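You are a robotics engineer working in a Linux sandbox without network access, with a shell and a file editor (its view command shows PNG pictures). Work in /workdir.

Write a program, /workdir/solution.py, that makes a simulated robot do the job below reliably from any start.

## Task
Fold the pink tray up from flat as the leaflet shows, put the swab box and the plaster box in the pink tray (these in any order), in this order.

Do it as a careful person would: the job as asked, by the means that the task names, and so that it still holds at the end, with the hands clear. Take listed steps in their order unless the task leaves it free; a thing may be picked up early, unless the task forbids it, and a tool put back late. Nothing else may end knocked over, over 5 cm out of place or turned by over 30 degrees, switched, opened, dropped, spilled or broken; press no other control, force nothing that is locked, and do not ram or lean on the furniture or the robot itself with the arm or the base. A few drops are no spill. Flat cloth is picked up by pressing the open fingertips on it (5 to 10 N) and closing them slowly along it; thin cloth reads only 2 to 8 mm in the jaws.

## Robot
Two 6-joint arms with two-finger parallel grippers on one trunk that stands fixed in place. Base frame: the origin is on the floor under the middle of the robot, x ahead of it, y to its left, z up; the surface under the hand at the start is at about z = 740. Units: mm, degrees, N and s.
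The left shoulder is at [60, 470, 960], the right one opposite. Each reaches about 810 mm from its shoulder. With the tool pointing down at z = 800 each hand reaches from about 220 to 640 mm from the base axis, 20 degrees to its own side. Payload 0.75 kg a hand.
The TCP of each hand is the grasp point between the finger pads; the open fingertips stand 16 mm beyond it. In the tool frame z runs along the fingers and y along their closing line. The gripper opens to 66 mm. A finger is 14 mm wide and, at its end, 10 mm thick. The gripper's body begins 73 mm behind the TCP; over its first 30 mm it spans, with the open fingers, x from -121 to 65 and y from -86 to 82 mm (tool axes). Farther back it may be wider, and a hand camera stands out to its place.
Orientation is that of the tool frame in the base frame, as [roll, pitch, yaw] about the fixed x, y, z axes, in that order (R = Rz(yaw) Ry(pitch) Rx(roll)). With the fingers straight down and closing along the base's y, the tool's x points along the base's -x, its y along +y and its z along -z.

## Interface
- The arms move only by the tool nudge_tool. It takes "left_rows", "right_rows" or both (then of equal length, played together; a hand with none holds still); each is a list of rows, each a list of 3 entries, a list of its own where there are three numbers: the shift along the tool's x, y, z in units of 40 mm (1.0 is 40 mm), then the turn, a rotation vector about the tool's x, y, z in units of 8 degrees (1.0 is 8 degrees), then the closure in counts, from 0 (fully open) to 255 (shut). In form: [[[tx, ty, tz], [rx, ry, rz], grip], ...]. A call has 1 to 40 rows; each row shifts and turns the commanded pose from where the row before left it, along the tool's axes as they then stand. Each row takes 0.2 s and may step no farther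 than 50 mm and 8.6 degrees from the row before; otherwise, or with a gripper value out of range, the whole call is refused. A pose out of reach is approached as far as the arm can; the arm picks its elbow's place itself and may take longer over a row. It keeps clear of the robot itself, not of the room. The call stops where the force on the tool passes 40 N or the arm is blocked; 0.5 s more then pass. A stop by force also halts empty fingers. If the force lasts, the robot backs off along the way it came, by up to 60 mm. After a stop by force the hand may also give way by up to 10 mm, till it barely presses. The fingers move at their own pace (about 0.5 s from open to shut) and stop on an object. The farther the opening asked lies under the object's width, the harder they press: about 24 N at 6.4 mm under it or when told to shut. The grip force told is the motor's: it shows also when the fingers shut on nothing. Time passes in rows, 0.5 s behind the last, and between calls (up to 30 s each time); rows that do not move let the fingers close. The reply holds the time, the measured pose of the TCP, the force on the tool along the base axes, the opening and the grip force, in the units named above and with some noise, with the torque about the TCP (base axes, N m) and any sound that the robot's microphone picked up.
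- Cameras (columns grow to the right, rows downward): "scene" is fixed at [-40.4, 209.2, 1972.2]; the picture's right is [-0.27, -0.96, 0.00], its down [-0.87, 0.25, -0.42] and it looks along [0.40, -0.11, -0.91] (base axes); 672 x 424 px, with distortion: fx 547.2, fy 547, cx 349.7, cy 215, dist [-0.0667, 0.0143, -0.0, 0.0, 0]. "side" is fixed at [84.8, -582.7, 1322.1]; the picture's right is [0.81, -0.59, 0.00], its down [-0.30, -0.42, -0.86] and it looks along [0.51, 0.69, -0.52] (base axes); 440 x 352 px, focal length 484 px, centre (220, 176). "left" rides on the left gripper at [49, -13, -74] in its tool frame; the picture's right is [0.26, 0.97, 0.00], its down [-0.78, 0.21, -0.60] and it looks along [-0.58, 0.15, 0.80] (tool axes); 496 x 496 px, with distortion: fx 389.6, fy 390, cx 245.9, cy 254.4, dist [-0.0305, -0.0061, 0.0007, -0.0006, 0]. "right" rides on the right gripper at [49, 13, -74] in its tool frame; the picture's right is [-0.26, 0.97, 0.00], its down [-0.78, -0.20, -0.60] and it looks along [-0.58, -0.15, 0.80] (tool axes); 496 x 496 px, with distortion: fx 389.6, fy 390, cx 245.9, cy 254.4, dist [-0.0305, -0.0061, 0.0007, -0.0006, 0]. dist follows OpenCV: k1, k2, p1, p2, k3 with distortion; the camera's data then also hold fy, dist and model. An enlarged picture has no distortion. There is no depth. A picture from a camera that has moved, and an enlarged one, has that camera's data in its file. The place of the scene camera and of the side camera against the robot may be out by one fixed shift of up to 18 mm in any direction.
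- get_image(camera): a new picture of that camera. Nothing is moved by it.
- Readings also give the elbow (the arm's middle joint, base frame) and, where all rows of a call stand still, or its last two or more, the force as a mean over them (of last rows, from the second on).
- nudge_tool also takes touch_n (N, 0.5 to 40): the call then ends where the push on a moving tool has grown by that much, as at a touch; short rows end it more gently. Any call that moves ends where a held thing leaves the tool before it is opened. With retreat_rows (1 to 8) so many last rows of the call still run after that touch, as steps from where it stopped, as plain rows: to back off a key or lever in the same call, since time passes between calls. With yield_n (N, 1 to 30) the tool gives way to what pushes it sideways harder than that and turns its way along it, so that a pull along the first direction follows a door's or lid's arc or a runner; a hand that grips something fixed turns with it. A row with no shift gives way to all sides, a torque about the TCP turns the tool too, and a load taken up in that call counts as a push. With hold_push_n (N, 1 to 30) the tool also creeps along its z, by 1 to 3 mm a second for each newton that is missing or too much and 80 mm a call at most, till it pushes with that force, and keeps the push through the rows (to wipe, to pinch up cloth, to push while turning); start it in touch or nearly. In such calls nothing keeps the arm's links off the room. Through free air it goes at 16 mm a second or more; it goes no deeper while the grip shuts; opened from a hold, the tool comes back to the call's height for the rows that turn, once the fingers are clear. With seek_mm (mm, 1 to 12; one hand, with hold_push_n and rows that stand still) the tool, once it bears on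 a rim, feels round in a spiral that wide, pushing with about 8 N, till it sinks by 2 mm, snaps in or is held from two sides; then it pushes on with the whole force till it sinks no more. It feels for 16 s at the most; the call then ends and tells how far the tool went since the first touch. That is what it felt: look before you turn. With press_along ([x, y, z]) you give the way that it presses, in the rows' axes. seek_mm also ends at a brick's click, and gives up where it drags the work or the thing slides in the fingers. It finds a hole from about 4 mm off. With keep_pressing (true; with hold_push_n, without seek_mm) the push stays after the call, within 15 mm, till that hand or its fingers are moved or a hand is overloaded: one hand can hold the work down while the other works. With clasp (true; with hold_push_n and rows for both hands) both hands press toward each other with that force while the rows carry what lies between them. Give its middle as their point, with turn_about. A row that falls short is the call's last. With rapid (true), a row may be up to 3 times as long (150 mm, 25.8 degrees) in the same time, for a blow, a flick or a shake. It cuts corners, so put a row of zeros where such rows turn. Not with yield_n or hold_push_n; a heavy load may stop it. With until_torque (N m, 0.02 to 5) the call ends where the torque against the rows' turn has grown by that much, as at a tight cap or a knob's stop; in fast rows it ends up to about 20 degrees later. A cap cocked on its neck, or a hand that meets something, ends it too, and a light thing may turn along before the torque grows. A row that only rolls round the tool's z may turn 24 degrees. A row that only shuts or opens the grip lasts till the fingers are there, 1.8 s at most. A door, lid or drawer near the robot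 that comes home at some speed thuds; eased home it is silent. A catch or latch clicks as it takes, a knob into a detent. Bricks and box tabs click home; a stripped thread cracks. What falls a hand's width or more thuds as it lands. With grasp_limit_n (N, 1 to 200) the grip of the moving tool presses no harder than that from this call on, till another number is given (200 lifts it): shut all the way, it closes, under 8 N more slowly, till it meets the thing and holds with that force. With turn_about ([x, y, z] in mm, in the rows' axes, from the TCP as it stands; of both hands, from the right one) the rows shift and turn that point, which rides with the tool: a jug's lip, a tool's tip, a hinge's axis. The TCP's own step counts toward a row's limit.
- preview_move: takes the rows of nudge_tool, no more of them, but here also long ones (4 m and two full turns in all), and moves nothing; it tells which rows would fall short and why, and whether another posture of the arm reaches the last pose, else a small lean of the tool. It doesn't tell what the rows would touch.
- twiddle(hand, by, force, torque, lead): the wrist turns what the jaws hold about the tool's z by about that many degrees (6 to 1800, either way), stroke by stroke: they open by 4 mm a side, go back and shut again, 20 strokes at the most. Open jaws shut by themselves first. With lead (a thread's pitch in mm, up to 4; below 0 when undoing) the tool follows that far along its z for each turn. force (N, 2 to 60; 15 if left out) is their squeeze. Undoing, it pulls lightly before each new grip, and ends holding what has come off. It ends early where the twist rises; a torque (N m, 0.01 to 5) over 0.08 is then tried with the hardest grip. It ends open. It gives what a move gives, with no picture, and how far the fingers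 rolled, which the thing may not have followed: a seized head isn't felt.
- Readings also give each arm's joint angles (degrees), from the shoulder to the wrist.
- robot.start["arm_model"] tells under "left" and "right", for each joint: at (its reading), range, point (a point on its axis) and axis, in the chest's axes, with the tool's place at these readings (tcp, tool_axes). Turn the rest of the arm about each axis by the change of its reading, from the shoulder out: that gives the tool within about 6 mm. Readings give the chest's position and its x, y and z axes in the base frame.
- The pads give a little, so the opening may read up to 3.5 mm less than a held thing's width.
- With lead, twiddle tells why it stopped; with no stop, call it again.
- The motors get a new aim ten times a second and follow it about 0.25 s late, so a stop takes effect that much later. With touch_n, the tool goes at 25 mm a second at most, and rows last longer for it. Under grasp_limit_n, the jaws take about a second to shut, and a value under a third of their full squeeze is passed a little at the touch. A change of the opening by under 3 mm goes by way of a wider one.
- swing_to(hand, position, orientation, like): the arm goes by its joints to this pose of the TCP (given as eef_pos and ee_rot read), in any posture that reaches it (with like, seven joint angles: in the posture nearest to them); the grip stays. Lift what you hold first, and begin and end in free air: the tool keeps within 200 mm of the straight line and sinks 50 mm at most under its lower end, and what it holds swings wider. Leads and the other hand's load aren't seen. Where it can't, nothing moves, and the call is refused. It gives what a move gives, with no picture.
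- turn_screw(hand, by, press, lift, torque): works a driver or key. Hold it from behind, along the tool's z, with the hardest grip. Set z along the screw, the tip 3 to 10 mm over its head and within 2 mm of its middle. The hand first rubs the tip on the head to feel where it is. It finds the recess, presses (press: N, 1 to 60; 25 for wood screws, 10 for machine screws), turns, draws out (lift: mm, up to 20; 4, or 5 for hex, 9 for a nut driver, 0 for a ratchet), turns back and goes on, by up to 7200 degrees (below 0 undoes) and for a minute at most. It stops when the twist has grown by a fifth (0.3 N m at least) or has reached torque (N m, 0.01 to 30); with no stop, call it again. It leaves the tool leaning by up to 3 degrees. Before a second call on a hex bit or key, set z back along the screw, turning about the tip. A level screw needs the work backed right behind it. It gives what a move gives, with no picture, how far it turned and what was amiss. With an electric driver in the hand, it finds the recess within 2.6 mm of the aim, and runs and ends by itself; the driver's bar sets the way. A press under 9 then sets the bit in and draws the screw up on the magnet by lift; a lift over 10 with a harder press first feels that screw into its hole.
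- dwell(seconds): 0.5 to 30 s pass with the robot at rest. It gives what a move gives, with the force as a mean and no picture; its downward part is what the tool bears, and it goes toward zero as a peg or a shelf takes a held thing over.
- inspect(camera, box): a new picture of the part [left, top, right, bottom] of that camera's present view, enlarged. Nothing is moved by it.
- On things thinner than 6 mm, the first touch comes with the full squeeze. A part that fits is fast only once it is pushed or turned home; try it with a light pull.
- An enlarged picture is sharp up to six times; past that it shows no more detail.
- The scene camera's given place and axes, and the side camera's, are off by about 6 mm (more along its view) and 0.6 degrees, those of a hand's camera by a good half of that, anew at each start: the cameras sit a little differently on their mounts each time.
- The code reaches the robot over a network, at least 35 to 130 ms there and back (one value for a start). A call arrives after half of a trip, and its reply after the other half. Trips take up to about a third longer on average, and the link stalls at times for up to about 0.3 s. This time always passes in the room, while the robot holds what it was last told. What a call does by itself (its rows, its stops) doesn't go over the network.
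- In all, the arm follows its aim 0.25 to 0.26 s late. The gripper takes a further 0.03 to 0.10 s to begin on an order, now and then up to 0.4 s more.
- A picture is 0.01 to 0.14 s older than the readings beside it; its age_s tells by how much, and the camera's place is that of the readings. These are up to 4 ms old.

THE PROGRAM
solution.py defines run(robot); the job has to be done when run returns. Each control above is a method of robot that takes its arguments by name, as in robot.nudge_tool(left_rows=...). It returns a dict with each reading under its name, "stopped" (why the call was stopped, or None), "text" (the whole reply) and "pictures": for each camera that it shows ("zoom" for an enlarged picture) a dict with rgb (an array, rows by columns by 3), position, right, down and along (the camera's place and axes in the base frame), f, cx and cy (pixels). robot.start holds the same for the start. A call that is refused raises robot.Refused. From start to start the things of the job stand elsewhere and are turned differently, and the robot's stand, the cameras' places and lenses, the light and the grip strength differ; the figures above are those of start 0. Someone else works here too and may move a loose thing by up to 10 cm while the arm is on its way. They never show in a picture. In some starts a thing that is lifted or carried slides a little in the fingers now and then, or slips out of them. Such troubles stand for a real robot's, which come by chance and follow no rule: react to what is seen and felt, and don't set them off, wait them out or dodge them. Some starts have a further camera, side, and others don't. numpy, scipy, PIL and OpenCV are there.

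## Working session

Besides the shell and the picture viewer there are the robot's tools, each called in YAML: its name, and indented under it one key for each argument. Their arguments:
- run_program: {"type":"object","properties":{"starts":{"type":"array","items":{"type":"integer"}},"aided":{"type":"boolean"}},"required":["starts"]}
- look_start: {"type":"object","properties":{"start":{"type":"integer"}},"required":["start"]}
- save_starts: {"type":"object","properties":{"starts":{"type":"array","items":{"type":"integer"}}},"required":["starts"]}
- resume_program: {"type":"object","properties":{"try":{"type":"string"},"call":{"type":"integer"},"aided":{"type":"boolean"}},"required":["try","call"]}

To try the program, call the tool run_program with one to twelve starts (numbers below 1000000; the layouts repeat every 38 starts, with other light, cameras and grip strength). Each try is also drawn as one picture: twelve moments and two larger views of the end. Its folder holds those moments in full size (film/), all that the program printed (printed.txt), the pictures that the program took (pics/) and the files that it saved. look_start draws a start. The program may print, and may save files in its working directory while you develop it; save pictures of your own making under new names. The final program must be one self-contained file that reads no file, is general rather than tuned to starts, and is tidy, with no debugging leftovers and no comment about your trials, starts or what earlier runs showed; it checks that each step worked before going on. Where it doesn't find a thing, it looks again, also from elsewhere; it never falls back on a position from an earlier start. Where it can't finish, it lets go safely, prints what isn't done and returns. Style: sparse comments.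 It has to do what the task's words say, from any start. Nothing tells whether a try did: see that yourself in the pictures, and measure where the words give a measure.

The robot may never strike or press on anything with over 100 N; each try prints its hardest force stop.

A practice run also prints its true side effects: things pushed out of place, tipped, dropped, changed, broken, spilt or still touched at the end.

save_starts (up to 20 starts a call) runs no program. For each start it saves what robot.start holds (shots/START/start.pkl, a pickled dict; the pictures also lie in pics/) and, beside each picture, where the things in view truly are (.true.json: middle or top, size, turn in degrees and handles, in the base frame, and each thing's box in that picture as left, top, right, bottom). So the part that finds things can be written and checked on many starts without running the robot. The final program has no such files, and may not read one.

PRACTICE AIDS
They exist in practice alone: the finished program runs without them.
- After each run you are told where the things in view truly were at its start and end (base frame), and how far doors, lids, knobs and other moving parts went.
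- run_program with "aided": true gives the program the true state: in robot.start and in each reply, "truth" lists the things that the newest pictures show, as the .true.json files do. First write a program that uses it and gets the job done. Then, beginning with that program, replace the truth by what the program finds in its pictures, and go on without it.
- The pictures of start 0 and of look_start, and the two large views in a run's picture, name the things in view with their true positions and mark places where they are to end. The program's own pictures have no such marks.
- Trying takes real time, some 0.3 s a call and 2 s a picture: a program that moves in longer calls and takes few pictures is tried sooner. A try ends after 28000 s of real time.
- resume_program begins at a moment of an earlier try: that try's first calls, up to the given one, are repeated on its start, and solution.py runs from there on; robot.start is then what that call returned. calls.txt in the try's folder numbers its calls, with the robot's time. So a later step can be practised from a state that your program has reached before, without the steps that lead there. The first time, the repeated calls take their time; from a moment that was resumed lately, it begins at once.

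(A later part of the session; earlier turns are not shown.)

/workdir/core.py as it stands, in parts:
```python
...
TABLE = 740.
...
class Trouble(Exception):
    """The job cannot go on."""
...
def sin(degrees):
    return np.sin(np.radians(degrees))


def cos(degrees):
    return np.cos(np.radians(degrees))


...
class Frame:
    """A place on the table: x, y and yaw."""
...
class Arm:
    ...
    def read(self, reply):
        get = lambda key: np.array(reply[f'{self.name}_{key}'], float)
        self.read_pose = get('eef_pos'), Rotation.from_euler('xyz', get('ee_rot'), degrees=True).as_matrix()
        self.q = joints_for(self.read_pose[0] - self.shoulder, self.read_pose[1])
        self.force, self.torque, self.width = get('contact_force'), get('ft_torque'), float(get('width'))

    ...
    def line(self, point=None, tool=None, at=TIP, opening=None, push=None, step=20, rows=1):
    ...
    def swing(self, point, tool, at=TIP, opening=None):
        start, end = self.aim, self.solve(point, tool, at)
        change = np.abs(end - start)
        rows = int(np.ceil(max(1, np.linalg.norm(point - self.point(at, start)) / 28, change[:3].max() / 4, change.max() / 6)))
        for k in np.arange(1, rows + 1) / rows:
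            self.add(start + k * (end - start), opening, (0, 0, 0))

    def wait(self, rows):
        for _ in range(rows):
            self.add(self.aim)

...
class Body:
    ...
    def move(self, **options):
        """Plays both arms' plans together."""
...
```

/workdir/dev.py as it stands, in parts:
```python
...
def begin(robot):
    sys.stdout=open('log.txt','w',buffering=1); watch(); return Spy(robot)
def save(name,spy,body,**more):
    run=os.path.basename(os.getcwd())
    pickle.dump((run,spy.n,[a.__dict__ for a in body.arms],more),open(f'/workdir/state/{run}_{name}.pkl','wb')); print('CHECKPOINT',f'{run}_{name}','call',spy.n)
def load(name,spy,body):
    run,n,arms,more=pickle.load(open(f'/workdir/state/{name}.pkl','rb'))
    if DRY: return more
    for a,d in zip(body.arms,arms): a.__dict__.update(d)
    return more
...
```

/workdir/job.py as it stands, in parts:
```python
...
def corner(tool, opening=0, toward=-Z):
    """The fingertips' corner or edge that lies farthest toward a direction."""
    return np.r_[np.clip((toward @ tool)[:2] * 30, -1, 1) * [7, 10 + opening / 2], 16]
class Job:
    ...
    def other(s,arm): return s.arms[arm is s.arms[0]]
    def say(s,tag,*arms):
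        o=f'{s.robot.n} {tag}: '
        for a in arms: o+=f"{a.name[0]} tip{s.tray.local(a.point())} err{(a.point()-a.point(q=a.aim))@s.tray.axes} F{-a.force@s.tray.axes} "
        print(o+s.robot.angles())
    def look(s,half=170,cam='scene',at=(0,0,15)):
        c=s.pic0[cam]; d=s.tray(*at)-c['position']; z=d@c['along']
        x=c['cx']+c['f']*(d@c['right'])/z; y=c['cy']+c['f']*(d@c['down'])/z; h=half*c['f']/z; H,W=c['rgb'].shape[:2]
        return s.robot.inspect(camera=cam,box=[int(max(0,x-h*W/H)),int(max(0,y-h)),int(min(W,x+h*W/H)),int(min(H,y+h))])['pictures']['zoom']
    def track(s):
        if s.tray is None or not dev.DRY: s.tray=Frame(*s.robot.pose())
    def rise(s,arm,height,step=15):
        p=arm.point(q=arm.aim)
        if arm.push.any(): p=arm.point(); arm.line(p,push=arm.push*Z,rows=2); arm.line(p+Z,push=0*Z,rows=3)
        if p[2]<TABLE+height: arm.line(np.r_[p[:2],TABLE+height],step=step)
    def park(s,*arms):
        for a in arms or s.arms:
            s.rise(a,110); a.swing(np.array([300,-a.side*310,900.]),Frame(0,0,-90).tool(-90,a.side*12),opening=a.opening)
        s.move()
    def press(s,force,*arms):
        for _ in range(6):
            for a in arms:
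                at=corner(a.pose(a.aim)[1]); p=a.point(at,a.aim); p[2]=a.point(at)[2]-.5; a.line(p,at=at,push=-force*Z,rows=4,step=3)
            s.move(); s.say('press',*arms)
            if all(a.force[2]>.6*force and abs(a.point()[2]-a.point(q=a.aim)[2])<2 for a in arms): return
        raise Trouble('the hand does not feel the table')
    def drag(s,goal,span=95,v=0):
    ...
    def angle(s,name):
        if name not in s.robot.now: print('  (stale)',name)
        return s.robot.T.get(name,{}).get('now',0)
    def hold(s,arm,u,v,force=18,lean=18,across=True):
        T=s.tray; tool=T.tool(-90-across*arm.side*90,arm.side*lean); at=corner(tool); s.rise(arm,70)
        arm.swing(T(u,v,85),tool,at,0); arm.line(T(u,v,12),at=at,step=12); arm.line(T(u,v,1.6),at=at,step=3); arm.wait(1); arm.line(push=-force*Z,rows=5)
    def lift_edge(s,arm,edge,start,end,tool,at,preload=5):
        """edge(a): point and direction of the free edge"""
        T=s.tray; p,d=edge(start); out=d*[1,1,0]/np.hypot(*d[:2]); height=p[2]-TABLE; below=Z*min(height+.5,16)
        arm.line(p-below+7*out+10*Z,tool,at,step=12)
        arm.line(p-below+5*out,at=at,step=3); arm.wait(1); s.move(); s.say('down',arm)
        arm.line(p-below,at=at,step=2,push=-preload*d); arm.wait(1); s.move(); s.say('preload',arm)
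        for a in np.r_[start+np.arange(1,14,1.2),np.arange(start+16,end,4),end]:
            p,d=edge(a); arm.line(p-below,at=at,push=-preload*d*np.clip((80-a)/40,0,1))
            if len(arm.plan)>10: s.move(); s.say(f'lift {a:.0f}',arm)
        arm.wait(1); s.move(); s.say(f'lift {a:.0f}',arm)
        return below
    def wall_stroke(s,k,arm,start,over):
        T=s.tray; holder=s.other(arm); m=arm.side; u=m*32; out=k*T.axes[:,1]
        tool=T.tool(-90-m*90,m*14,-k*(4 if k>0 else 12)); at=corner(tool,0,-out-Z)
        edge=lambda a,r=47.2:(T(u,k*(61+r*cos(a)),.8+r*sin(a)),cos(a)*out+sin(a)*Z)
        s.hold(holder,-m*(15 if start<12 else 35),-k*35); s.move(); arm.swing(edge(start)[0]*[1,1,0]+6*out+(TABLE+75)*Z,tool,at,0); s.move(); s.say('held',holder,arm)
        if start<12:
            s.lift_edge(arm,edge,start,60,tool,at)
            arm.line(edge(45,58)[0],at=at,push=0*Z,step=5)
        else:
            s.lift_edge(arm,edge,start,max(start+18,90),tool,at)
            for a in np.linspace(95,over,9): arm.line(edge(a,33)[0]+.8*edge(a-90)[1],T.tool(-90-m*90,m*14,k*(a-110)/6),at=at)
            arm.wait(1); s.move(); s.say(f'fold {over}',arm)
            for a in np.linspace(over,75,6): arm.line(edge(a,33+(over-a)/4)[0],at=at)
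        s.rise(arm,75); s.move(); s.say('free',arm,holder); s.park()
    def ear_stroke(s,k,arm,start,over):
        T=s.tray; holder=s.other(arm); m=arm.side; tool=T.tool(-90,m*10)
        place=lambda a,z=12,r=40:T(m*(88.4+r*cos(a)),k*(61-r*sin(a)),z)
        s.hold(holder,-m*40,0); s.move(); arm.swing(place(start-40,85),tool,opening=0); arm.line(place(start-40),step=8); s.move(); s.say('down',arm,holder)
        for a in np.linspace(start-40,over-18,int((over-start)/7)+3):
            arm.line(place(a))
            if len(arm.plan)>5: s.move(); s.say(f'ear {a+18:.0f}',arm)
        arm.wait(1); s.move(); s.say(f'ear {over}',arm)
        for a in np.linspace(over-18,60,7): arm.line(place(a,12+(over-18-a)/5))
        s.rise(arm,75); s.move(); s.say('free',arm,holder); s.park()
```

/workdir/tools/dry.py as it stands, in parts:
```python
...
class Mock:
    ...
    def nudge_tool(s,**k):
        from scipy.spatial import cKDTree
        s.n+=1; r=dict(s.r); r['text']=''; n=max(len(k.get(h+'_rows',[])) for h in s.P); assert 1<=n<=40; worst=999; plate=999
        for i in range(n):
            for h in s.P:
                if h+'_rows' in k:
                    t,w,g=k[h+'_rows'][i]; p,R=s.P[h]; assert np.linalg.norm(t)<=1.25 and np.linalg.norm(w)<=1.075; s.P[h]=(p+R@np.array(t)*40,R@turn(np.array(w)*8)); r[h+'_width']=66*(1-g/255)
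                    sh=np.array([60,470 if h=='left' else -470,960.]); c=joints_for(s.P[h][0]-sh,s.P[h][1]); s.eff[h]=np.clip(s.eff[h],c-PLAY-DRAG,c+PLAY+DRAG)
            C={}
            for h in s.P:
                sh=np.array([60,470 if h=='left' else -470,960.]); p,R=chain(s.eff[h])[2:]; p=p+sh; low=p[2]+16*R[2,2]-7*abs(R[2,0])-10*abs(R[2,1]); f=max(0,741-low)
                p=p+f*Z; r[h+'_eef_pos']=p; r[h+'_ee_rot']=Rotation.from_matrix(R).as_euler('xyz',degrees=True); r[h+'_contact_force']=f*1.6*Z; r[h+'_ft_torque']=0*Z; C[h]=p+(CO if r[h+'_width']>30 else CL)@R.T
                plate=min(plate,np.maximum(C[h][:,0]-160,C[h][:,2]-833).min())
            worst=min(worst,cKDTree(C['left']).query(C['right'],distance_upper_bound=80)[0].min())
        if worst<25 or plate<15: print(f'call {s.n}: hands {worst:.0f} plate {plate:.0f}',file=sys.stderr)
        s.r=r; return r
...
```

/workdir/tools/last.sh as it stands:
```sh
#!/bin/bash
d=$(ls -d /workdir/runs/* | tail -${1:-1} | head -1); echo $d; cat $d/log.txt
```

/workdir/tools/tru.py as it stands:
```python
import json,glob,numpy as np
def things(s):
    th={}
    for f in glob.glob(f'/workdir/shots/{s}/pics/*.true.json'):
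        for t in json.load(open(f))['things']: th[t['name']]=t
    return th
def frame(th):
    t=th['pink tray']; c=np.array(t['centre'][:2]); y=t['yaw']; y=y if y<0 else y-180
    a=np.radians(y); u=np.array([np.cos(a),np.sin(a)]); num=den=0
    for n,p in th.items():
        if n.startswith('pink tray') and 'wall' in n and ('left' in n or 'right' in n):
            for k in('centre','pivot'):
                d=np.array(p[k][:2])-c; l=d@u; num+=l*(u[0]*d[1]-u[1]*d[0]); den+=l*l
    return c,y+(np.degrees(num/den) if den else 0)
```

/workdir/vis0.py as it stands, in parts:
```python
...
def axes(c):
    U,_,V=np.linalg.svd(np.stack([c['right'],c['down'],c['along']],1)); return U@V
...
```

View /workdir/view/a.png

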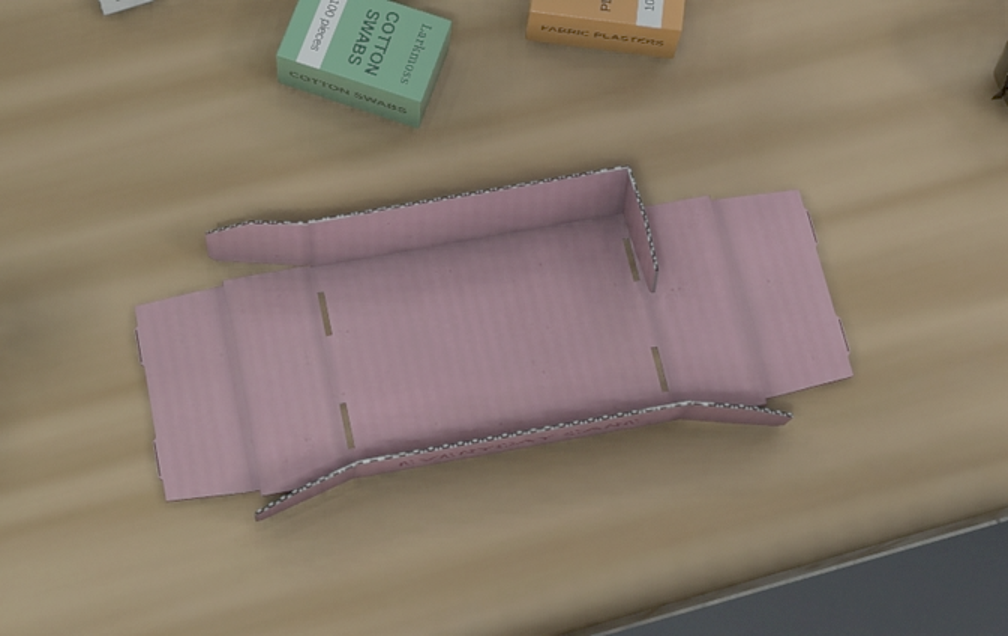

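```bash
cd /workdir
python - <<'E'
s=open('job.py').read()
s=s[:s.index("    def ear_stroke")]+'''    def ear_stroke(s,k,arm,start,over):
        T=s.tray; holder=s.other(arm); m=arm.side
        def stance(a,z,back=0,r=42):
            way=np.array([-m*sin(a),-k*cos(a),0]); tool=T.tool(-90,-16*way[0]+m*4,-15*way[1])
            at=corner(tool,0,.035*T.axes@way)
            return T(m*(88.4+r*cos(a)),k*(61-r*sin(a)),z)-(back+.8)*T.axes@way,tool,at
        s.hold(holder,-m*48,0,lean=20); s.move(); arm.swing(*stance(start,85,12),opening=0); arm.line(*stance(start,10,12),step=8); s.move(); s.say('down',arm,holder)
        for a in np.linspace(start,over,int((over-start)/7)+2):
            arm.line(*stance(a,min(10+(a-start)/10,15)),step=5)
            if len(arm.plan)>7: s.move(); s.say(f'ear {a:.0f}',arm)
        arm.wait(1); s.move(); s.say(f'ear {over}',arm)
        for a in np.linspace(over,75,7): arm.line(*stance(a,15+(over-a)/5))
        s.rise(arm,75); s.move(); s.say('free',arm,holder); s.park()
    def side_stroke(s,arm,start):
        T=s.tray; holder=s.other(arm); m=arm.side; out=m*T.axes[:,0]
        def edge(a):
            b=a*np.array([.47,.75,1]); L=np.array([46.9,4.8,46.3])
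            return T(m*(90.8+L@cos(b)),0,.8+L@sin(b)),cos(a)*out+sin(a)*Z
        opening=0 if start<12 else 66
        tool=T.tool(-90,-m*4 if start<12 else 0); at=corner(tool,opening,-out)*[0,1,1]
        s.hold(holder,-m*(10 if start<12 else 55),0,lean=22); s.move(); arm.swing(edge(start)[0]*[1,1,0]+6*out+(TABLE+85)*Z,tool,at,opening); s.move(); s.say('held',holder,arm)
        if start<12:
            s.lift_edge(arm,edge,start,50,tool,at,4)
            arm.line(edge(40)[0]+12*out,at=at,push=0*Z,step=5); s.rise(arm,75); s.move(); s.say('free',arm); s.park(); return
        s.lift_edge(arm,edge,start,80,tool,at,3)
        tool=T.tool(-90,m*12)
        arm.line(T(m*92,0,76),tool,at,step=5); s.move(); s.say('upright',arm)
        for b in(-70,-50,-30): arm.line(T(m*(88.5-31*cos(b)),0,48.5-31*sin(b)),at=at,step=5)
        arm.line(T(m*49,0,58),at=at,step=5); s.move(); s.say('over',arm); s.look(100,'side')
        def pinch(b,gap,r=30):
            u=86-r*cos(b)-.8*sin(b); lean=np.clip(12-b/5,0,12); tool=T.tool(-90,m*lean); w=(91.6+gap-u)/cos(lean)
            arm.line(T(m*u,0,47.7-r*sin(b)+.8*cos(b)),tool,at=np.array([0,np.sign(at[1])*w/2,16]),opening=w)
        for b,g in((-8,22),(0,14),(8,8),(20,3),(35,1),(50,0),(60,0),(70,0),(80,0),(90,0)):
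            pinch(b,g); s.move(); s.say(f'pinch {b} w{arm.width}',arm)
            if b==20: s.park(holder); s.look(100,'side')
        arm.line(opening=0); arm.wait(3); s.move(); s.say(f'shut w{arm.width}',arm); s.look(100,'side')
        arm.line(opening=24); arm.wait(2); s.move(); s.say('open',arm); s.rise(arm,75); s.move(); s.say('free',arm); s.park()
'''
open('job.py','w').write(s)
E
cat > solution.py <<'E'
import sys; sys.path.insert(0,'/workdir')
import dev
from job import *
def run(robot):
    robot=dev.begin(robot); J=Job(robot); J.pic0=dev.load('030_start0_walls',robot,J.body)['pic0']; L,R=J.arms
    J.tray=Frame(364,-9,-95)
    try:
        J.look(); J.track()
        for arm in R,L:
          for k,n in((1,'back'),(-1,'front')):
            over=168; a=-15
            for i in range(3):
                if dev.DRY: a=(0,75,88)[i]
                if a>82: break
                if a>50: over+=90-a
                J.ear_stroke(k,arm,a,over); a=J.angle(f'{arm.name} {n} ear'); J.look(); J.track(); J.say('parked')
        dev.save('ears',robot,J.body,pic0=J.pic0)
        for arm in R,L:
            a=0
            for i in range(3):
                J.side_stroke(arm,a); b=a; a=sum(J.angle(arm.name+n) for n in(' outer wall',' wall top',' inner wall')) if not dev.DRY else 25; J.look(); J.track(); J.say('parked')
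                if b>=12: break
        dev.save('tray',robot,J.body,pic0=J.pic0)
    except Trouble as e: print('TROUBLE',e)
E
python tools/dry.py 0 2>&1 | awk '$4<20 || $6<5 || /ended/ || /Error/'
cat > tools/log.sh <<'E'
#!/bin/bash
/workdir/tools/last.sh | grep -v -e held -e stale -e parked | sed 's/z0 t0 //; s/  */ /g; s/\[ /[/g; s/ l tip\[[^]]*\] err\[[^]]*\] F/ holdF/; s/\. / /g' | cut -c1-${1:-200}
E
chmod +x tools/log.sh
```

```text
call 8: hands 17 plate 136
call 9: hands 11 plate 139
call 10: hands 11 plate 134
call 18: hands 8 plate 138
call 19: hands 6 plate 138
call 20: hands 6 plate 135
call 29: hands 17 plate 113
call 30: hands 12 plate 110
call 31: hands 12 plate 94
call 39: hands 8 plate 106
call 40: hands 4 plate 101
call 41: hands 4 plate 94
call 50: hands 18 plate 124
call 51: hands 13 plate 124
call 52: hands 12 plate 124
call 60: hands 9 plate 124
call 61: hands 6 plate 124
call 62: hands 6 plate 124
call 71: hands 18 plate 124
call 72: hands 13 plate 122
call 73: hands 13 plate 119
call 81: hands 8 plate 116
call 82: hands 5 plate 110
call 83: hands 5 plate 110
dry run ended;
```

```bash
cd /workdir && sed -i 's/s.hold(holder,-m\*48,0,lean=20)/s.hold(holder,-m*45,-k*30,lean=22)/; s/-m\*(10 if start<12 else 55),0,lean=22/-m*(10 if start<12 else 42),0,lean=22/' job.py && python tools/dry.py 0 2>&1 | awk '$4<18 || $6<5 || /ended/ || /Error/'
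```

```text
call 9: hands 15 plate 109
call 10: hands 15 plate 109
call 18: hands 13 plate 108
call 19: hands 14 plate 108
call 20: hands 14 plate 108
call 30: hands 15 plate 110
call 31: hands 15 plate 94
call 39: hands 9 plate 106
call 40: hands 5 plate 101
call 41: hands 5 plate 94
call 51: hands 16 plate 95
call 52: hands 16 plate 95
call 60: hands 13 plate 95
call 61: hands 14 plate 95
call 62: hands 14 plate 95
call 72: hands 15 plate 122
call 73: hands 15 plate 119
call 81: hands 10 plate 116
call 82: hands 6 plate 110
call 83: hands 6 plate 110
dry run ended;
```

resume_program:
  try: "030_start0"
  call: 115
  aided: true

```text
start 0: the program ran to its end; ended at 297 s after 2 calls; force stops 1, the hardest at 40 N; side effects: st tray is still touched; picture: runs/031_start0/film.png
truly, at the start (base frame, mm): pink tray middle [391.0, 92.0, 741.0], turned -112.0 degrees; swab box middle [544.0, 10.0, 758.0], turned 144.0 degrees; pink tray inside top [394.0, 90.0, 742.0], turned -112.0 degrees; plaster box middle [542.0, -135.0, 758.0], turned -24.0 degrees; sale burst middle [479.0, 375.0, 812.0], turned -90.0 degrees; pink tray left inner wall middle [454.0, 245.0, 741.0], turned to 0.0 degrees (shut 90.0, open 0.0); pink tray left wall top middle [444.0, 221.0, 741.0], turned to 0.0 degrees (shut 90.0, open 0.0); pink tray left outer wall middle [434.0, 197.0, 741.0], turned to 0.0 degrees (shut 90.0, open 0.0); pink tray left front ear middle [358.0, 230.0, 741.0], turned to 0.0 degrees (shut 90.0, open 0.0); pink tray left back ear middle [511.0, 166.0, 741.0], turned to 0.0 degrees (shut 90.0, open 0.0); figure two tile middle [286.0, 403.0, 776.0], turned -90.0 degrees; pink tray front wall middle [312.0, 124.0, 741.0],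 turned to 0.0 degrees (shut 90.0, open 0.0); pink tray right inner wall middle [327.0, -62.0, 741.0], turned to 0.0 degrees (shut 90.0, open 0.0); pink tray back wall middle [469.0, 59.0, 741.0], turned to -0.0 degrees (shut 90.0, open 0.0); pink tray right wall top middle [337.0, -38.0, 741.0], turned to 0.0 degrees (shut 90.0, open 0.0); pink tray right outer wall middle [347.0, -14.0, 741.0], turned to 0.0 degrees (shut 90.0, open 0.0)
truly, at the end (base frame, mm): pink tray middle [364.0, -9.0, 741.0], turned -95.0 degrees; swab box middle [544.0, 10.0, 758.0], turned 144.0 degrees; pink tray inside top [367.0, -10.0, 742.0], turned -95.0 degrees; plaster box middle [542.0, -135.0, 758.0], turned -24.0 degrees; pink tray back wall middle [427.0, -15.0, 764.0], turned to 83.9 degrees (shut 90.0, open 0.0); pink tray front wall middle [281.0, -1.0, 749.0], turned to 18.6 degrees (shut 90.0, open 0.0); pink tray left back ear middle [443.0, 98.0, 762.0], turned to -11.7 degrees (shut 90.0, open 0.0); pink tray left outer wall middle [374.0, 105.0, 741.0], turned to 0.2 degrees (shut 90.0, open 0.0); pink tray left wall top middle [376.0, 131.0, 741.0], turned to 0.1 degrees (shut 90.0, open 0.0); pink tray right front ear middle [271.0, -116.0, 748.0], turned to -0.0 degrees (shut 90.0, open 0.0); pink tray right back ear middle [421.0, -130.0, 762.0], turned to -11.7 degrees (shut 90.0, open 0.0); pink tray right outer wall middle [353.0, -123.0, 741.0], turned to 0.2 degrees (shut 90.0, open 0.0); pink tray left front ear middle [293.0, 113.0, 748.0], turned to 0.1 degrees (shut 90.0, open 0.0); pink tray left inner wall middle [379.0, 156.0, 741.0], turned to 0.0 degrees (shut 90.0, open 0.0); pink tray right wall top middle [351.0, -149.0, 741.0], turned to 0.7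 degrees (shut 90.0, open 0.0); pink tray right inner wall middle [348.0, -174.0, 742.0], turned to 0.1 degrees (shut 90.0, open 0.0)
truly, parts that move: pink tray left inner wall turns from 90 (shut) to 0 (open) degrees: 0 at the start, 0 to 0.1 on the way, 0 at the end; pink tray left wall top turns from 90 (shut) to 0 (open) degrees: 0 at the start, 0 to 0.2 on the way, 0.1 at the end; pink tray left outer wall turns from 90 (shut) to 0 (open) degrees: 0 at the start, 0 to 0.2 on the way, 0.2 at the end; pink tray left front ear turns from 90 (shut) to 0 (open) degrees: 0 at the start, 0 to 0.2 on the way, 0.1 at the end; pink tray left back ear turns from 90 (shut) to 0 (open) degrees: 0 at the start, -25.7 to 0.1 on the way, -11.7 at the end; pink tray front wall turns from 90 (shut) to 0 (open) degrees: 0 at the start, 0 to 46.5 on the way, 18.6 at the end; pink tray right inner wall turns from 90 (shut) to 0 (open) degrees: 0 at the start, 0 to 0.1 on the way, 0.1 at the end; pink tray back wall turns from 90 (shut) to 0 (open) degrees: -0 at the start, -0 to 149.5 on the way, 83.9 at the end
```

```bash
cd /workdir && tools/log.sh | sed -E 's/ tip\[[^]]*\]//; s/ [LR][BF]E=-1[0-9]//g' | head -90
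```

```text
/workdir/runs/031_start0
TEXT 2 stops so far: 1, the hardest at 40 N / stopped in row 3 (left hand): the force on the tool passed its limit at 40 N (the readings are from after the stop); the commanded pose is now the measure
TROUBLE a move was cut short (stopped in row 3 (left hand): the force on the tool passed its limit at 40 N (the readings are from after the stop); the commanded pose is now the measured one)
```

```bash
cd /workdir && sed -i 's/s.hold(holder,-m\*45,-k\*30,lean=22)/s.hold(holder,-m*48,-k*38,lean=22)/; s/s.lift_edge(arm,edge,start,60,tool,at)/s.lift_edge(arm,edge,start,60,tool,at,4 if k>0 else 7)/; s/s.lift_edge(arm,edge,start,max(start+18,90),tool,at)/s.lift_edge(arm,edge,start,max(start+18,90),tool,at,3*(start<50))/' job.py && cat > solution.py <<'E'
import sys; sys.path.insert(0,'/workdir')
import dev
from job import *
def run(robot):
    robot=dev.begin(robot); J=Job(robot); J.pic0=dev.load('023_start0_cal',robot,J.body)['pic0']; L,R=J.arms
    J.tray=Frame(345,0,-97)
    try:
        J.look(); J.track(); J.drag(Frame(364,0,-88)); J.look(); J.track(); J.say('dragged')
        for k,n in((1,'back wall'),(-1,'front wall')):
            over=158; a=0
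            for i in range(5):
                if dev.DRY: a=(0,25,65,88)[i]
                if a>70: break
                if a>55: over+=8
                J.wall_stroke(k,R,a,over); a=J.angle(n); J.look(); J.track(); J.say('parked')
        print('EARS')
        for arm in R,L:
          for k,n in((1,'back'),(-1,'front')):
            over=168; a=-5
            for i in range(3):
                if dev.DRY: a=(0,75,88)[i]
                if a>80: break
                if a>50: over+=90-a
                J.ear_stroke(k,arm,a,over); a=J.angle(f'{arm.name} {n} ear'); J.look(); J.track(); J.say('parked')
        print('SIDES')
        for arm in R,L:
            a=0
            for i in range(3):
                J.side_stroke(arm,a); b=a; a=sum(J.angle(arm.name+n) for n in(' outer wall',' wall top',' inner wall')) if not dev.DRY else 25; J.look(); J.track(); J.say('parked')
                if b>=12: break
    except Trouble as e: print('TROUBLE',e)
E
python tools/dry.py 0 2>&1 | awk '$4<12 || $6<5 || /ended/ || /Error/'
```

```text
dry run ended;
```

resume_program:
  try: "023_start0"
  call: 39
  aided: true

```text
start 0: the program ran to its end; ended at 857 s after 255 calls; force stops 0; side effects: none; picture: runs/032_start0/film.png
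truly, at the start (base frame, mm): pink tray middle [391.0, 92.0, 741.0], turned -112.0 degrees; swab box middle [544.0, 10.0, 758.0], turned 144.0 degrees; pink tray inside top [394.0, 90.0, 742.0], turned -112.0 degrees; plaster box middle [542.0, -135.0, 758.0], turned -24.0 degrees; sale burst middle [479.0, 375.0, 812.0], turned -90.0 degrees; pink tray left inner wall middle [454.0, 245.0, 741.0], turned to 0.0 degrees (shut 90.0, open 0.0); pink tray left wall top middle [444.0, 221.0, 741.0], turned to 0.0 degrees (shut 90.0, open 0.0); pink tray left outer wall middle [434.0, 197.0, 741.0], turned to 0.0 degrees (shut 90.0, open 0.0); pink tray left front ear middle [358.0, 230.0, 741.0], turned to 0.0 degrees (shut 90.0, open 0.0); pink tray left back ear middle [511.0, 166.0, 741.0], turned to 0.0 degrees (shut 90.0, open 0.0); figure two tile middle [286.0, 403.0, 776.0], turned -90.0 degrees; pink tray front wall middle [312.0, 124.0, 741.0], turned to 0.0 degrees (shut 90.0, open 0.0); pink tray right inner wall middle [327.0, -62.0, 741.0], turned to 0.0 degrees (shut 90.0, open 0.0); pink tray back wall middle [469.0, 59.0, 741.0], turned to -0.0 degrees (shut 90.0, open 0.0); pink tray right wall top middle [337.0, -38.0, 741.0], turned to 0.0 degrees (shut 90.0, open 0.0); pink tray right outer wall middle [347.0, -14.0, 741.0], turned to 0.0 degrees (shut 90.0, open 0.0)
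truly, at the end (base frame, mm): pink tray middle [368.0, -4.0, 741.0], turned -89.0 degrees; swab box middle [544.0, 10.0, 758.0], turned 144.0 degrees; pink tray inside top [372.0, -4.0, 742.0], turned -89.0 degrees; plaster box middle [542.0, -135.0, 758.0], turned -24.0 degrees; figure two tile middle [286.0, 403.0, 776.0], turned -90.0 degrees; black travel pack middle [427.0, -370.0, 776.0], turned 94.0 degrees; sale burst middle [479.0, 375.0, 812.0], turned -90.0 degrees; yellow lane ticket middle [287.0, -452.0, 766.0], turned -90.0 degrees; figure seven tile middle [286.0, 470.0, 776.0], turned -90.0 degrees; pink tray right inner wall middle [372.0, -169.0, 746.0], turned to -0.0 degrees (shut 90.0, open 0.0); pink tray left inner wall middle [365.0, 161.0, 749.0], turned to 0.2 degrees (shut 90.0, open 0.0); pink tray right wall top middle [372.0, -145.0, 742.0], turned to 10.6 degrees (shut 90.0, open 0.0); yellow travel pack middle [422.0, -485.0, 776.0], turned -85.0 degrees; pink tray left wall top middle [365.0, 136.0, 744.0], turned to 5.3 degrees (shut 90.0, open 0.0); pink tray right front ear middle [288.0, -121.0, 742.0], turned to 0.1 degrees (shut 90.0, open 0.0); black lane ticket middle [287.0, -527.0, 766.0], turned -90.0 degrees
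truly, parts that move: pink tray left inner wall turns from 90 (shut) to 0 (open) degrees: 0 at the start, -0.6 to 14.6 on the way, 0.2 at the end; pink tray left wall top turns from 90 (shut) to 0 (open) degrees: 0 at the start, 0 to 19.6 on the way, 5.3 at the end; pink tray left outer wall turns from 90 (shut) to 0 (open) degrees: 0 at the start, 0 to 19 on the way, 3.7 at the end; pink tray left front ear turns from 90 (shut) to 0 (open) degrees: 0 at the start, 0 to 0.2 on the way, 0.1 at the end; pink tray left back ear turns from 90 (shut) to 0 (open) degrees: 0 at the start, -6.8 to 0.1 on the way, -1.1 at the end; pink tray front wall turns from 90 (shut) to 0 (open) degrees: 0 at the start, 0 to 5.5 on the way, 2.3 at the end; pink tray right inner wall turns from 90 (shut) to 0 (open) degrees: 0 at the start, -0.6 to 14.6 on the way, -0 at the end; pink tray back wall turns from 90 (shut) to 0 (open) degrees: -0 at the start, -0 to 141.9 on the way, 25.3 at the end
```

```bash
cd /workdir && tools/log.sh 260 > /tmp/l.txt; sed -n '1,/SIDES/p' /tmp/l.txt | grep -e free -e fold -e TROUBLE -e TEXT -e 'ear 168' -e ^drag | sed -E 's/r? tip\[.*\] \[/[/; s/ [LR][BF]E=-[0-9]+//g'; sed -n '/SIDES/,$p' /tmp/l.txt | sed -E 's/ err\[[^]]*\]//' | head -60
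```

```text
drag 17/13 15/16 8/10 10/13 10/16 11/10 12/12 11/18 [13, 9]
22 free: [358 -1 -94.1] | BW=17
32 fold 158: [357 -3 -95.1] | BW=142
33 free: [357 -3 -95.1] | BW=74
43 free: [358 -4 -94.3] | BW=74
53 free: [360 -6 -93.5] | BW=74
63 free: [362 -7 -92.7] | BW=74
73 free: [364 -8 -92.2] | BW=74
83 free: [366 -9 -90.] | BW=74 FW=2
94 ear 168: [365 -8 -90.2] | BW=51 FW=2 RBE=158
95 free: [365 -8 -90.2] | BW=57 FW=2 RBE=84
106 ear 168: [366 -9 -90.] | BW=58 FW=2 RBE=84
107 free: [366 -9 -90.] | BW=58 FW=2 RBE=84
117 ear 168: [366 -9 -90.] | BW=58 FW=2 RBE=84
118 free: [366 -9 -90.] | BW=58 FW=2 RBE=84
128 ear 168: [366 -10 -90.] | BW=58 FW=2 RBE=83
129 free: [366 -10 -90.] | BW=58 FW=2 RBE=83
140 ear 168: holdF[4.9 3.6 -0.6] [364 -8 -88.5] | BW=25 FW=2 RBE=83
141 free: holdF[-0.3 1 2.7] [364 -8 -88.5] | BW=25 FW=2 RBE=83
151 ear 168: holdF[2.4 1.9 -1.6] [363 -8 -88.5] | BW=24 FW=2 RBE=83
152 free: holdF[0.4 0.6 2.6] [363 -8 -88.4] | BW=24 FW=2 RBE=83
162 ear 168: holdF[4.3 3.2 -1.8] [364 -8 -88.4] | BW=24 FW=2 RBE=83
163 free: holdF[0.1 1.1 3.1] [364 -8 -88.4] | BW=24 FW=2 RBE=83
174 ear 168: holdF[4.2 3.3 -1 ] [365 -6 -88.4] | BW=25 FW=2 RBE=83
175 free: holdF[-0.8 0.2 1.8] [365 -6 -88.4] | BW=25 FW=2 RBE=83
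186 ear 168: holdF[4.9 2.9 -1.1] [367 -4 -88.4] | BW=25 FW=2 RBE=83
187 free: holdF[-0.3 -0.8 2.1] [367 -4 -88.4] | BW=25 FW=2 RBE=83
198 ear 168: holdF[4.8 2.9 -0.8] [368 -2 -88.5] | BW=25 FW=2 RBE=82
199 free: holdF[0.6 0.1 3.1] [368 -3 -88.5] | BW=25 FW=2 RBE=82
SIDES
204 down: r tip[205 0.2 1.9] F[-9 9 -12.1] [368 -5 -88.7] | BW=25 FW=2 LBE=-1 RBE=82
205 preload: r tip[200.9 1.2 2.1] F[-10.8 6.2 -9.7] [368 -5 -88.7] | BW=25 FW=2 LBE=-1 RBE=82
206 lift 13: r tip[197.4 0.1 12.8] F[-3.9 -1.6 2.3] [368 -5 -88.7] | BW=25 FW=2 LBE=-1 RBE=82 RIW=4 ROW=2 RWT=4
207 lift 50: r tip[179 -0.3 52.1] F[-2 -1.3 1.9] [368 -5 -88.8] | BW=25 FW=2 LBE=-1 RBE=82 RIW=15 ROW=13 RWT=26
208 free: r tip[197.2 -0.6 72.2] F[-0.1 0.9 2.7] [368 -5 -88.8] | BW=25 FW=2 LBE=-1 RBE=82 RWT=7
213 down: r tip[205.7 -0.5 2 ] F[-9.7 10.9 -14.7] [368 -5 -88.8] | BW=25 FW=2 LBE=-1 RBE=82 RWT=7
214 preload: r tip[204.6 -0.2 2 ] F[-17.9 10.5 -16 ] [368 -5 -88.8] | BW=25 FW=2 LBE=-1 RBE=82 RWT=7
215 lift 20: r tip[195.9 -1 13.5] F[-3.5 -1.9 2.6] [368 -5 -88.8] | BW=25 FW=2 LBE=-1 RBE=82 RIW=5 RWT=14
216 lift 50: r tip[180.6 -1.3 43.5] F[-2.8 -1 2 ] [368 -5 -88.8] | BW=25 FW=2 LBE=-1 RBE=82 RIW=13 ROW=10 RWT=27
217 free: r tip[197.6 -1.8 70.1] F[-0.9 0.5 2.7] [368 -5 -88.8] | BW=25 FW=2 LBE=-1 RBE=82 RWT=9
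222 down: r tip[204.7 -0.4 2.2] F[-7.9 8.9 -11.4] [368 -6 -88.8] | BW=25 FW=2 LBE=-1 RBE=82 RWT=9
223 preload: r tip[204.4 -0.5 2.1] F[-16 8.3 -15.7] [368 -6 -88.8] | BW=25 FW=2 LBE=-1 RBE=82 RWT=9
224 lift 22: r tip[195.7 -1.1 12.8] F[-3.8 -0.6 1.4] [368 -6 -88.8] | BW=25 FW=2 LBE=-1 RBE=82 RIW=6 RWT=17
225 lift 50: r tip[180.3 -1.3 42 ] F[-2.5 -0.1 1.9] [368 -6 -88.8] | BW=25 FW=2 LBE=-1 RBE=82 RIW=13 ROW=10 RWT=30
226 free: r tip[198.8 -3 71.6] F[-0.4 -0.2 1.9] [368 -6 -88.8] | BW=25 FW=2 LBE=-1 RBE=82 RWT=11
231 down: holdF[9.7 10 -13.7] [370 0 -89.] | BW=25 FW=2 LBE=-1 RBE=82 RWT=11
232 preload: holdF[9.1 3.8 -7.9] [370 0 -89.] | BW=25 FW=2 LBE=-1 RBE=82 RWT=11
233 lift 13: holdF[3.7 -0.8 2.7] [370 -1 -89.] | BW=25 FW=2 LBE=-1 LIW=3 LOW=4 LWT=4 RBE=82 RWT=11
234 lift 50: holdF[3.1 -1.3 1.6] [370 -1 -89.] | BW=25 FW=2 LBE=-1 LIW=15 LOW=18 LWT=20 RBE=82 RWT=11
235 free: holdF[-0.2 0.6 3 ] [370 -1 -88.8] | BW=25 FW=2 LBE=-1 LOW=2 LWT=4 RBE=82 RWT=11
240 down: holdF[7.6 7.8 -13.1] [371 -1 -89.] | BW=25 FW=2 LBE=-1 LOW=2 LWT=4 RBE=82 RWT=11
241 preload: holdF[12.7 5.4 -11.9] [371 -1 -89.] | BW=25 FW=2 LBE=-1 LOW=2 LWT=4 RBE=82 RWT=11
242 lift 18: holdF[2.6 -1.7 2.4] [370 -1 -89.] | BW=25 FW=2 LBE=-1 LIW=3 LOW=6 LWT=8 RBE=82 RWT=11
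243 lift 50: holdF[2.3 -0.6 2.5] [370 -1 -89.] | BW=25 FW=2 LBE=-1 LIW=12 LOW=19 LWT=18 RBE=82 RWT=11
244 free: holdF[0.9 1.1 1.8] [370 -1 -88.9] | BW=25 FW=2 LBE=-1 LOW=4 LWT=5 RBE=82 RWT=11
249 down: holdF[5.8 6.4 -8.3] [369 -3 -88.8] | BW=25 FW=2 LBE=-1 LOW=4 LWT=5 RBE=82 RWT=11
250 preload: holdF[14 7.7 -13.4] [369 -3 -88.8] | BW=25 FW=2 LBE=-1 LOW=4 LWT=5 RBE=82 RWT=11
251 lift 22: holdF[2.9 -0.7 2 ] [369 -3 -88.8] | BW=25 FW=2 LBE=-1 LIW=2 LOW=8 LWT=8 RBE=82 RWT=11
252 lift 50: holdF[3.7 -1.2 2.2] [369 -3 -88.8] | BW=25 FW=2 LBE=-1 LIW=11 LOW=18 LWT=18 RBE=82 RWT=11
253 free: holdF[0.7 -0 1.6] [369 -3 -88.8] | BW=25 FW=2 LBE=-1 LOW=4 LWT=5 RBE=82 RWT=11
```

```bash
cd /workdir && awk '$1>=36 && $1<=54 || $1>=77 && $1<=95 || $1>=133 && $1<=140' /tmp/l.txt | sed -E 's/ holdF\[[^]]*\] \[/ [/' | cut -c1-150
```

```text
38 down: r tip[26.5 -123.9 4.7] err[1 -1.1 1.5] F[-12.6 6.7 -11.2] [357 -3 -95.1] | BW=74
39 preload: r tip[25.1 -115.4 4.8] err[-0.4 2.5 1.6] F[-7.6 8 -6.8] [357 -3 -95.1] | BW=74
40 lift 13: r tip[26.1 -113.7 8.9] err[0.6 2.9 -5 ] F[2.9 3.4 2.7] [357 -4 -94.8] | BW=74 FW=5
41 lift 56: r tip[30.6 -94.4 35 ] err[5.1 2.6 -7.3] F[-0.8 0.9 2.8] [358 -4 -94.3] | BW=74
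42 lift 60: r tip[30.4 -93.1 37 ] err[4.9 1.2 -7.1] F[-0.4 0.5 2.1] [358 -4 -94.3] | BW=74
43 free: r tip[27 -112.8 70.6] err[1.4 -1.1 -4.4] F[0.1 -0.8 2.3] [358 -4 -94.3] | BW=74
48 down: r tip[26.1 -124.1 4.7] err[0.6 -1.3 1.5] F[-10.4 5.2 -11.7] [359 -5 -94.3] | BW=74
49 preload: r tip[25.1 -114.9 4.9] err[-0.4 2.9 1.6] F[-5.6 8.5 -5.3] [359 -5 -94.3] | BW=74
50 lift 13: r tip[26.9 -113.9 9.2] err[1.4 2.7 -4.6] F[1.9 5.1 3.3] [360 -6 -93.9] | BW=74 FW=5
51 lift 56: r tip[30.5 -95.3 34.7] err[5 1.7 -7.7] F[-0.8 1.1 2.1] [360 -6 -93.5] | BW=74
52 lift 60: r tip[30.3 -94 36.2] err[4.8 0.2 -7.9] F[-0.3 0.7 1.5] [360 -6 -93.5] | BW=74
53 free: r tip[28.5 -112.6 69.1] err[2.9 -1 -5.9] F[-0.6 1.4 1.7] [360 -6 -93.5] | BW=74
78 down: r tip[22.9 -123.1 5.1] err[-2.6 -0.2 1.8] F[-6.5 3.5 -9.5] [364 -8 -92.2] | BW=74
79 preload: r tip[23.7 -116.2 5 ] err[-1.8 1.6 1.7] F[-2.8 7.3 -6.6] [364 -8 -92.2] | BW=74
80 lift 13: r tip[26.3 -113.1 9.3] err[0.8 3.5 -4.5] F[3.1 3.5 3.2] [365 -9 -91.2] | BW=74 FW=6
81 lift 56: r tip[30.6 -94.5 36 ] err[5.1 2.5 -6.4] F[-1 1.1 1.8] [366 -9 -90.] | BW=74 FW=2
82 lift 60: r tip[29.6 -92.1 38.2] err[4.1 2.1 -5.9] F[-1.1 1.4 2.3] [366 -9 -90.] | BW=74 FW=2
83 free: r tip[27.7 -112.2 69.6] err[2.2 -0.6 -5.4] F[1 -0.5 2.6] [366 -9 -90.] | BW=74 FW=2
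87 down: r tip[124 81.6 5.3] err[-4.2 -2.6 -2.9] F[1.4 -1.2 -1.3] [366 -9 -90.] | BW=74 FW=2
88 ear 16: r tip[130.8 57.9 6.6] err[-0.7 1 -3.4] F[3.9 -5.3 3 ] [366 -9 -90.] | BW=84 FW=2 RBE=17
89 ear 43: r tip[125.6 39 10.6] err[-0.3 1.5 -1.5] F[2 -4.3 2 ] [366 -9 -90.] | BW=78 FW=2 RBE=48
90 ear 71: r tip[111.5 25.4 12.1] err[-0.1 1.8 0.4] F[2.3 -3.8 2.7] [366 -8 -90.] | BW=77 FW=2 RBE=74
91 ear 99: r tip[93.6 21.3 11.1] err[1.6 2.9 -0.5] F[3.2 -3.9 2.5] [366 -8 -90.2] | BW=77 FW=2 RBE=98
92 ear 126: r tip[73.5 24.2 10.5] err[1.9 1.4 -1.5] F[-4.3 3 -1.7] [366 -8 -90.2] | BW=71 FW=2 RBE=127
93 ear 154: r tip[58.6 35.4 10.9] err[3.6 -0.5 -1.8] F[-3.9 3.4 -0.6] [366 -8 -90.2] | BW=57 FW=2 RBE=147
94 ear 168: r tip[52 42.9 8.7] err[2.6 -1.9 -4.2] F[-3 1.5 -0.6] [365 -8 -90.2] | BW=51 FW=2 RBE=158
95 free: r tip[109.4 20.3 74.5] err[0.3 -1.9 -0.4] F[0.1 1 1.8] [365 -8 -90.2] | BW=57 FW=2 RBE=84
133 down: holdF[-0.6 -2.4 -0.4] r tip[40.6 -37.5 5.5] err[-0.9 0.6 1.3] F[0.7 -0.9 -22 ] [365 -8 -88.5] | BW=2 FW=2 RBE=83
134 ear 16: [364 -8 -88.5] | BW=8 FW=2 RBE=83
135 ear 43: [364 -8 -88.5] | BW=25 FW=2 LBE=-1 RBE=83
136 ear 71: [364 -8 -88.5] | BW=25 FW=2 LBE=-1 RBE=83
137 ear 99: [364 -8 -88.5] | BW=25 FW=2 LBE=-1 RBE=83
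138 ear 126: [364 -8 -88.5] | BW=25 FW=2 LBE=-1 RBE=83
139 ear 154: [364 -8 -88.5] | BW=25 FW=2 LBE=-1 RBE=83
140 ear 168: [364 -8 -88.5] | BW=25 FW=2 LBE=-1 RBE=83
```

```bash
cd /workdir
python - <<'E'
s=open('job.py').read()
s=s.replace("* [7, 10 + opening / 2], 16]","* [6.5, 7 + opening / 2], 16]")
s=s.replace("            if len(arm.plan)>10: s.move(); s.say(f'lift {a:.0f}',arm)\n","")
s=s.replace("np.r_[start+np.arange(1,14,1.2),np.arange(start+16,end,4),end]","np.r_[start+np.arange(1,14,1.4),np.arange(start+15,end,3),end]")
s=s.replace("stance(a,min(10+(a-start)/10,15))","stance(a,10+11*sin(max(a,0))-max(a-100,0)/20)").replace("arm.line(*stance(a,15+(over-a)/5))","arm.line(*stance(a,9+(over-a)/3.5))")
s=s.replace("            if len(arm.plan)>7: s.move()","            if len(arm.plan)>13: s.move()")
s=s.replace("-k*35); s.move(); arm.swing","-k*35,18 if k>0 else 23); s.move(); arm.swing")
a=s.index("        opening=0 if start<12"); b=s.index("        tool=T.tool(-90,m*12)")
s=s[:a]+'''        tool=T.tool(-90,-m*4); at=corner(tool,66,-out)*[0,1,1]
        s.hold(holder,-m*40,0,lean=22); s.move(); arm.swing(edge(start)[0]*[1,1,0]+6*out+(TABLE+85)*Z,tool,at,66); s.move(); s.say('held',holder,arm)
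        s.lift_edge(arm,edge,start,80,tool,at,4)
        if s.angle(arm.name+' outer wall')<15 and not dev.DRY: raise Trouble('flap not lifted')
        arm.line(T(m*115,0,72),T.tool(-90,m*8),at,step=4); s.move(); s.say('under',arm)
'''+s[b:]
s=s.replace("    def say(s,tag,*arms):\n        o=f'{s.robot.n} {tag}: '\n        for a in arms: o+=f\"{a.name[0]} tip","    def say(s,tag,*arms):\n        o=f'{s.robot.n} {tag}: '\n        for a in arms[:1]: o+=f\"{a.name[0]} tip")
open('job.py','w').write(s)
s=open('cal.py').read().replace("-7*abs(R[2,0])-10*abs(R[2,1])","-6.5*abs(R[2,0])-7*abs(R[2,1])"); open('cal.py','w').write(s)
s=open('solution.py').read()
s=s.replace("        print('EARS')","            if a<=70: raise Trouble('wall')\n        print('EARS')").replace("        print('SIDES')","            if a<=80: raise Trouble('ear')\n        print('SIDES')").replace("range(5)","range(6)")
s=s[:s.index("            a=0\n            for i in range(3):\n                J.side")]+"            J.side_stroke(arm,0); J.look(); J.track(); J.say('parked')\n    except Trouble as e: print('TROUBLE',e)\n"
open('solution.py','w').write(s)
E
sed -i 's/ s\/ l tip[^;]*;//' tools/log.sh; cat tools/log.sh; python tools/dry.py 0 2>&1 | awk '$4<12 || $6<5 || /ended/ || /Error/'
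```

```text
#!/bin/bash
/workdir/tools/last.sh | grep -v -e held -e stale -e parked | sed 's/z0 t0 //; s/  */ /g; s/\[ /[/g; s/\. / /g' | cut -c1-${1:-200}
dry run ended;
```

resume_program:
  try: "023_start0"
  call: 39
  aided: true

```text
start 0: the program ran to its end; ended at 272 s after 59 calls; force stops 1, the hardest at 52 N; side effects: st tray is still touched; st tray right front ear is still touched; picture: runs/033_start0/film.png
truly, at the start (base frame, mm): pink tray middle [391.0, 92.0, 741.0], turned -112.0 degrees; swab box middle [544.0, 10.0, 758.0], turned 144.0 degrees; pink tray inside top [394.0, 90.0, 742.0], turned -112.0 degrees; plaster box middle [542.0, -135.0, 758.0], turned -24.0 degrees; sale burst middle [479.0, 375.0, 812.0], turned -90.0 degrees; pink tray left inner wall middle [454.0, 245.0, 741.0], turned to 0.0 degrees (shut 90.0, open 0.0); pink tray left wall top middle [444.0, 221.0, 741.0], turned to 0.0 degrees (shut 90.0, open 0.0); pink tray left outer wall middle [434.0, 197.0, 741.0], turned to 0.0 degrees (shut 90.0, open 0.0); pink tray left front ear middle [358.0, 230.0, 741.0], turned to 0.0 degrees (shut 90.0, open 0.0); pink tray left back ear middle [511.0, 166.0, 741.0], turned to 0.0 degrees (shut 90.0, open 0.0); figure two tile middle [286.0, 403.0, 776.0], turned -90.0 degrees; pink tray front wall middle [312.0, 124.0, 741.0], turned to 0.0 degrees (shut 90.0, open 0.0); pink tray right inner wall middle [327.0, -62.0, 741.0], turned to 0.0 degrees (shut 90.0, open 0.0); pink tray back wall middle [469.0, 59.0, 741.0], turned to -0.0 degrees (shut 90.0, open 0.0); pink tray right wall top middle [337.0, -38.0, 741.0], turned to 0.0 degrees (shut 90.0, open 0.0); pink tray right outer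 wall middle [347.0, -14.0, 741.0], turned to 0.0 degrees (shut 90.0, open 0.0)
truly, at the end (base frame, mm): pink tray middle [366.0, 0.0, 741.0], turned -93.0 degrees; swab box middle [544.0, 10.0, 758.0], turned 144.0 degrees; pink tray inside top [370.0, 0.0, 742.0], turned -93.0 degrees; plaster box middle [542.0, -135.0, 758.0], turned -24.0 degrees; pink tray right front ear middle [288.0, -111.0, 760.0], turned to -3.3 degrees (shut 90.0, open 0.0); pink tray back wall middle [439.0, -4.0, 761.0], turned to 58.6 degrees (shut 90.0, open 0.0); pink tray left back ear middle [445.0, 111.0, 760.0], turned to -0.6 degrees (shut 90.0, open 0.0); pink tray left outer wall middle [372.0, 114.0, 741.0], turned to 0.3 degrees (shut 90.0, open 0.0); pink tray left wall top middle [373.0, 140.0, 741.0], turned to 0.2 degrees (shut 90.0, open 0.0); pink tray right wall top middle [358.0, -140.0, 742.0], turned to 0.6 degrees (shut 90.0, open 0.0); pink tray right outer wall middle [360.0, -114.0, 741.0], turned to 0.9 degrees (shut 90.0, open 0.0); pink tray right inner wall middle [357.0, -165.0, 742.0], turned to 0.1 degrees (shut 90.0, open 0.0); pink tray front wall middle [295.0, 4.0, 762.0], turned to 65.4 degrees (shut 90.0, open 0.0); pink tray left inner wall middle [375.0, 166.0, 741.0], turned to 0.1 degrees (shut 90.0, open 0.0); pink tray left front ear middle [300.0, 119.0, 760.0], turned to -4.9 degrees (shut 90.0, open 0.0); pink tray right back ear middle [411.0, -93.0, 774.0], turned to 85.1 degrees (shut 90.0, open 0.0)
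truly, parts that move: pink tray left inner wall turns from 90 (shut) to 0 (open) degrees: 0 at the start, 0 to 0.1 on the way, 0.1 at the end; pink tray left wall top turns from 90 (shut) to 0 (open) degrees: 0 at the start, 0 to 0.2 on the way, 0.2 at the end; pink tray left outer wall turns from 90 (shut) to 0 (open) degrees: 0 at the start, -0.1 to 0.3 on the way, 0.3 at the end; pink tray left front ear turns from 90 (shut) to 0 (open) degrees: 0 at the start, -14.9 to 0.2 on the way, -4.9 at the end; pink tray left back ear turns from 90 (shut) to 0 (open) degrees: 0 at the start, -7.5 to 0.1 on the way, -0.6 at the end; pink tray front wall turns from 90 (shut) to 0 (open) degrees: 0 at the start, 0 to 146 on the way, 65.4 at the end; pink tray right inner wall turns from 90 (shut) to 0 (open) degrees: 0 at the start, 0 to 0.1 on the way, 0.1 at the end; pink tray back wall turns from 90 (shut) to 0 (open) degrees: -0 at the start, -0 to 142.4 on the way, 58.6 at the end
```

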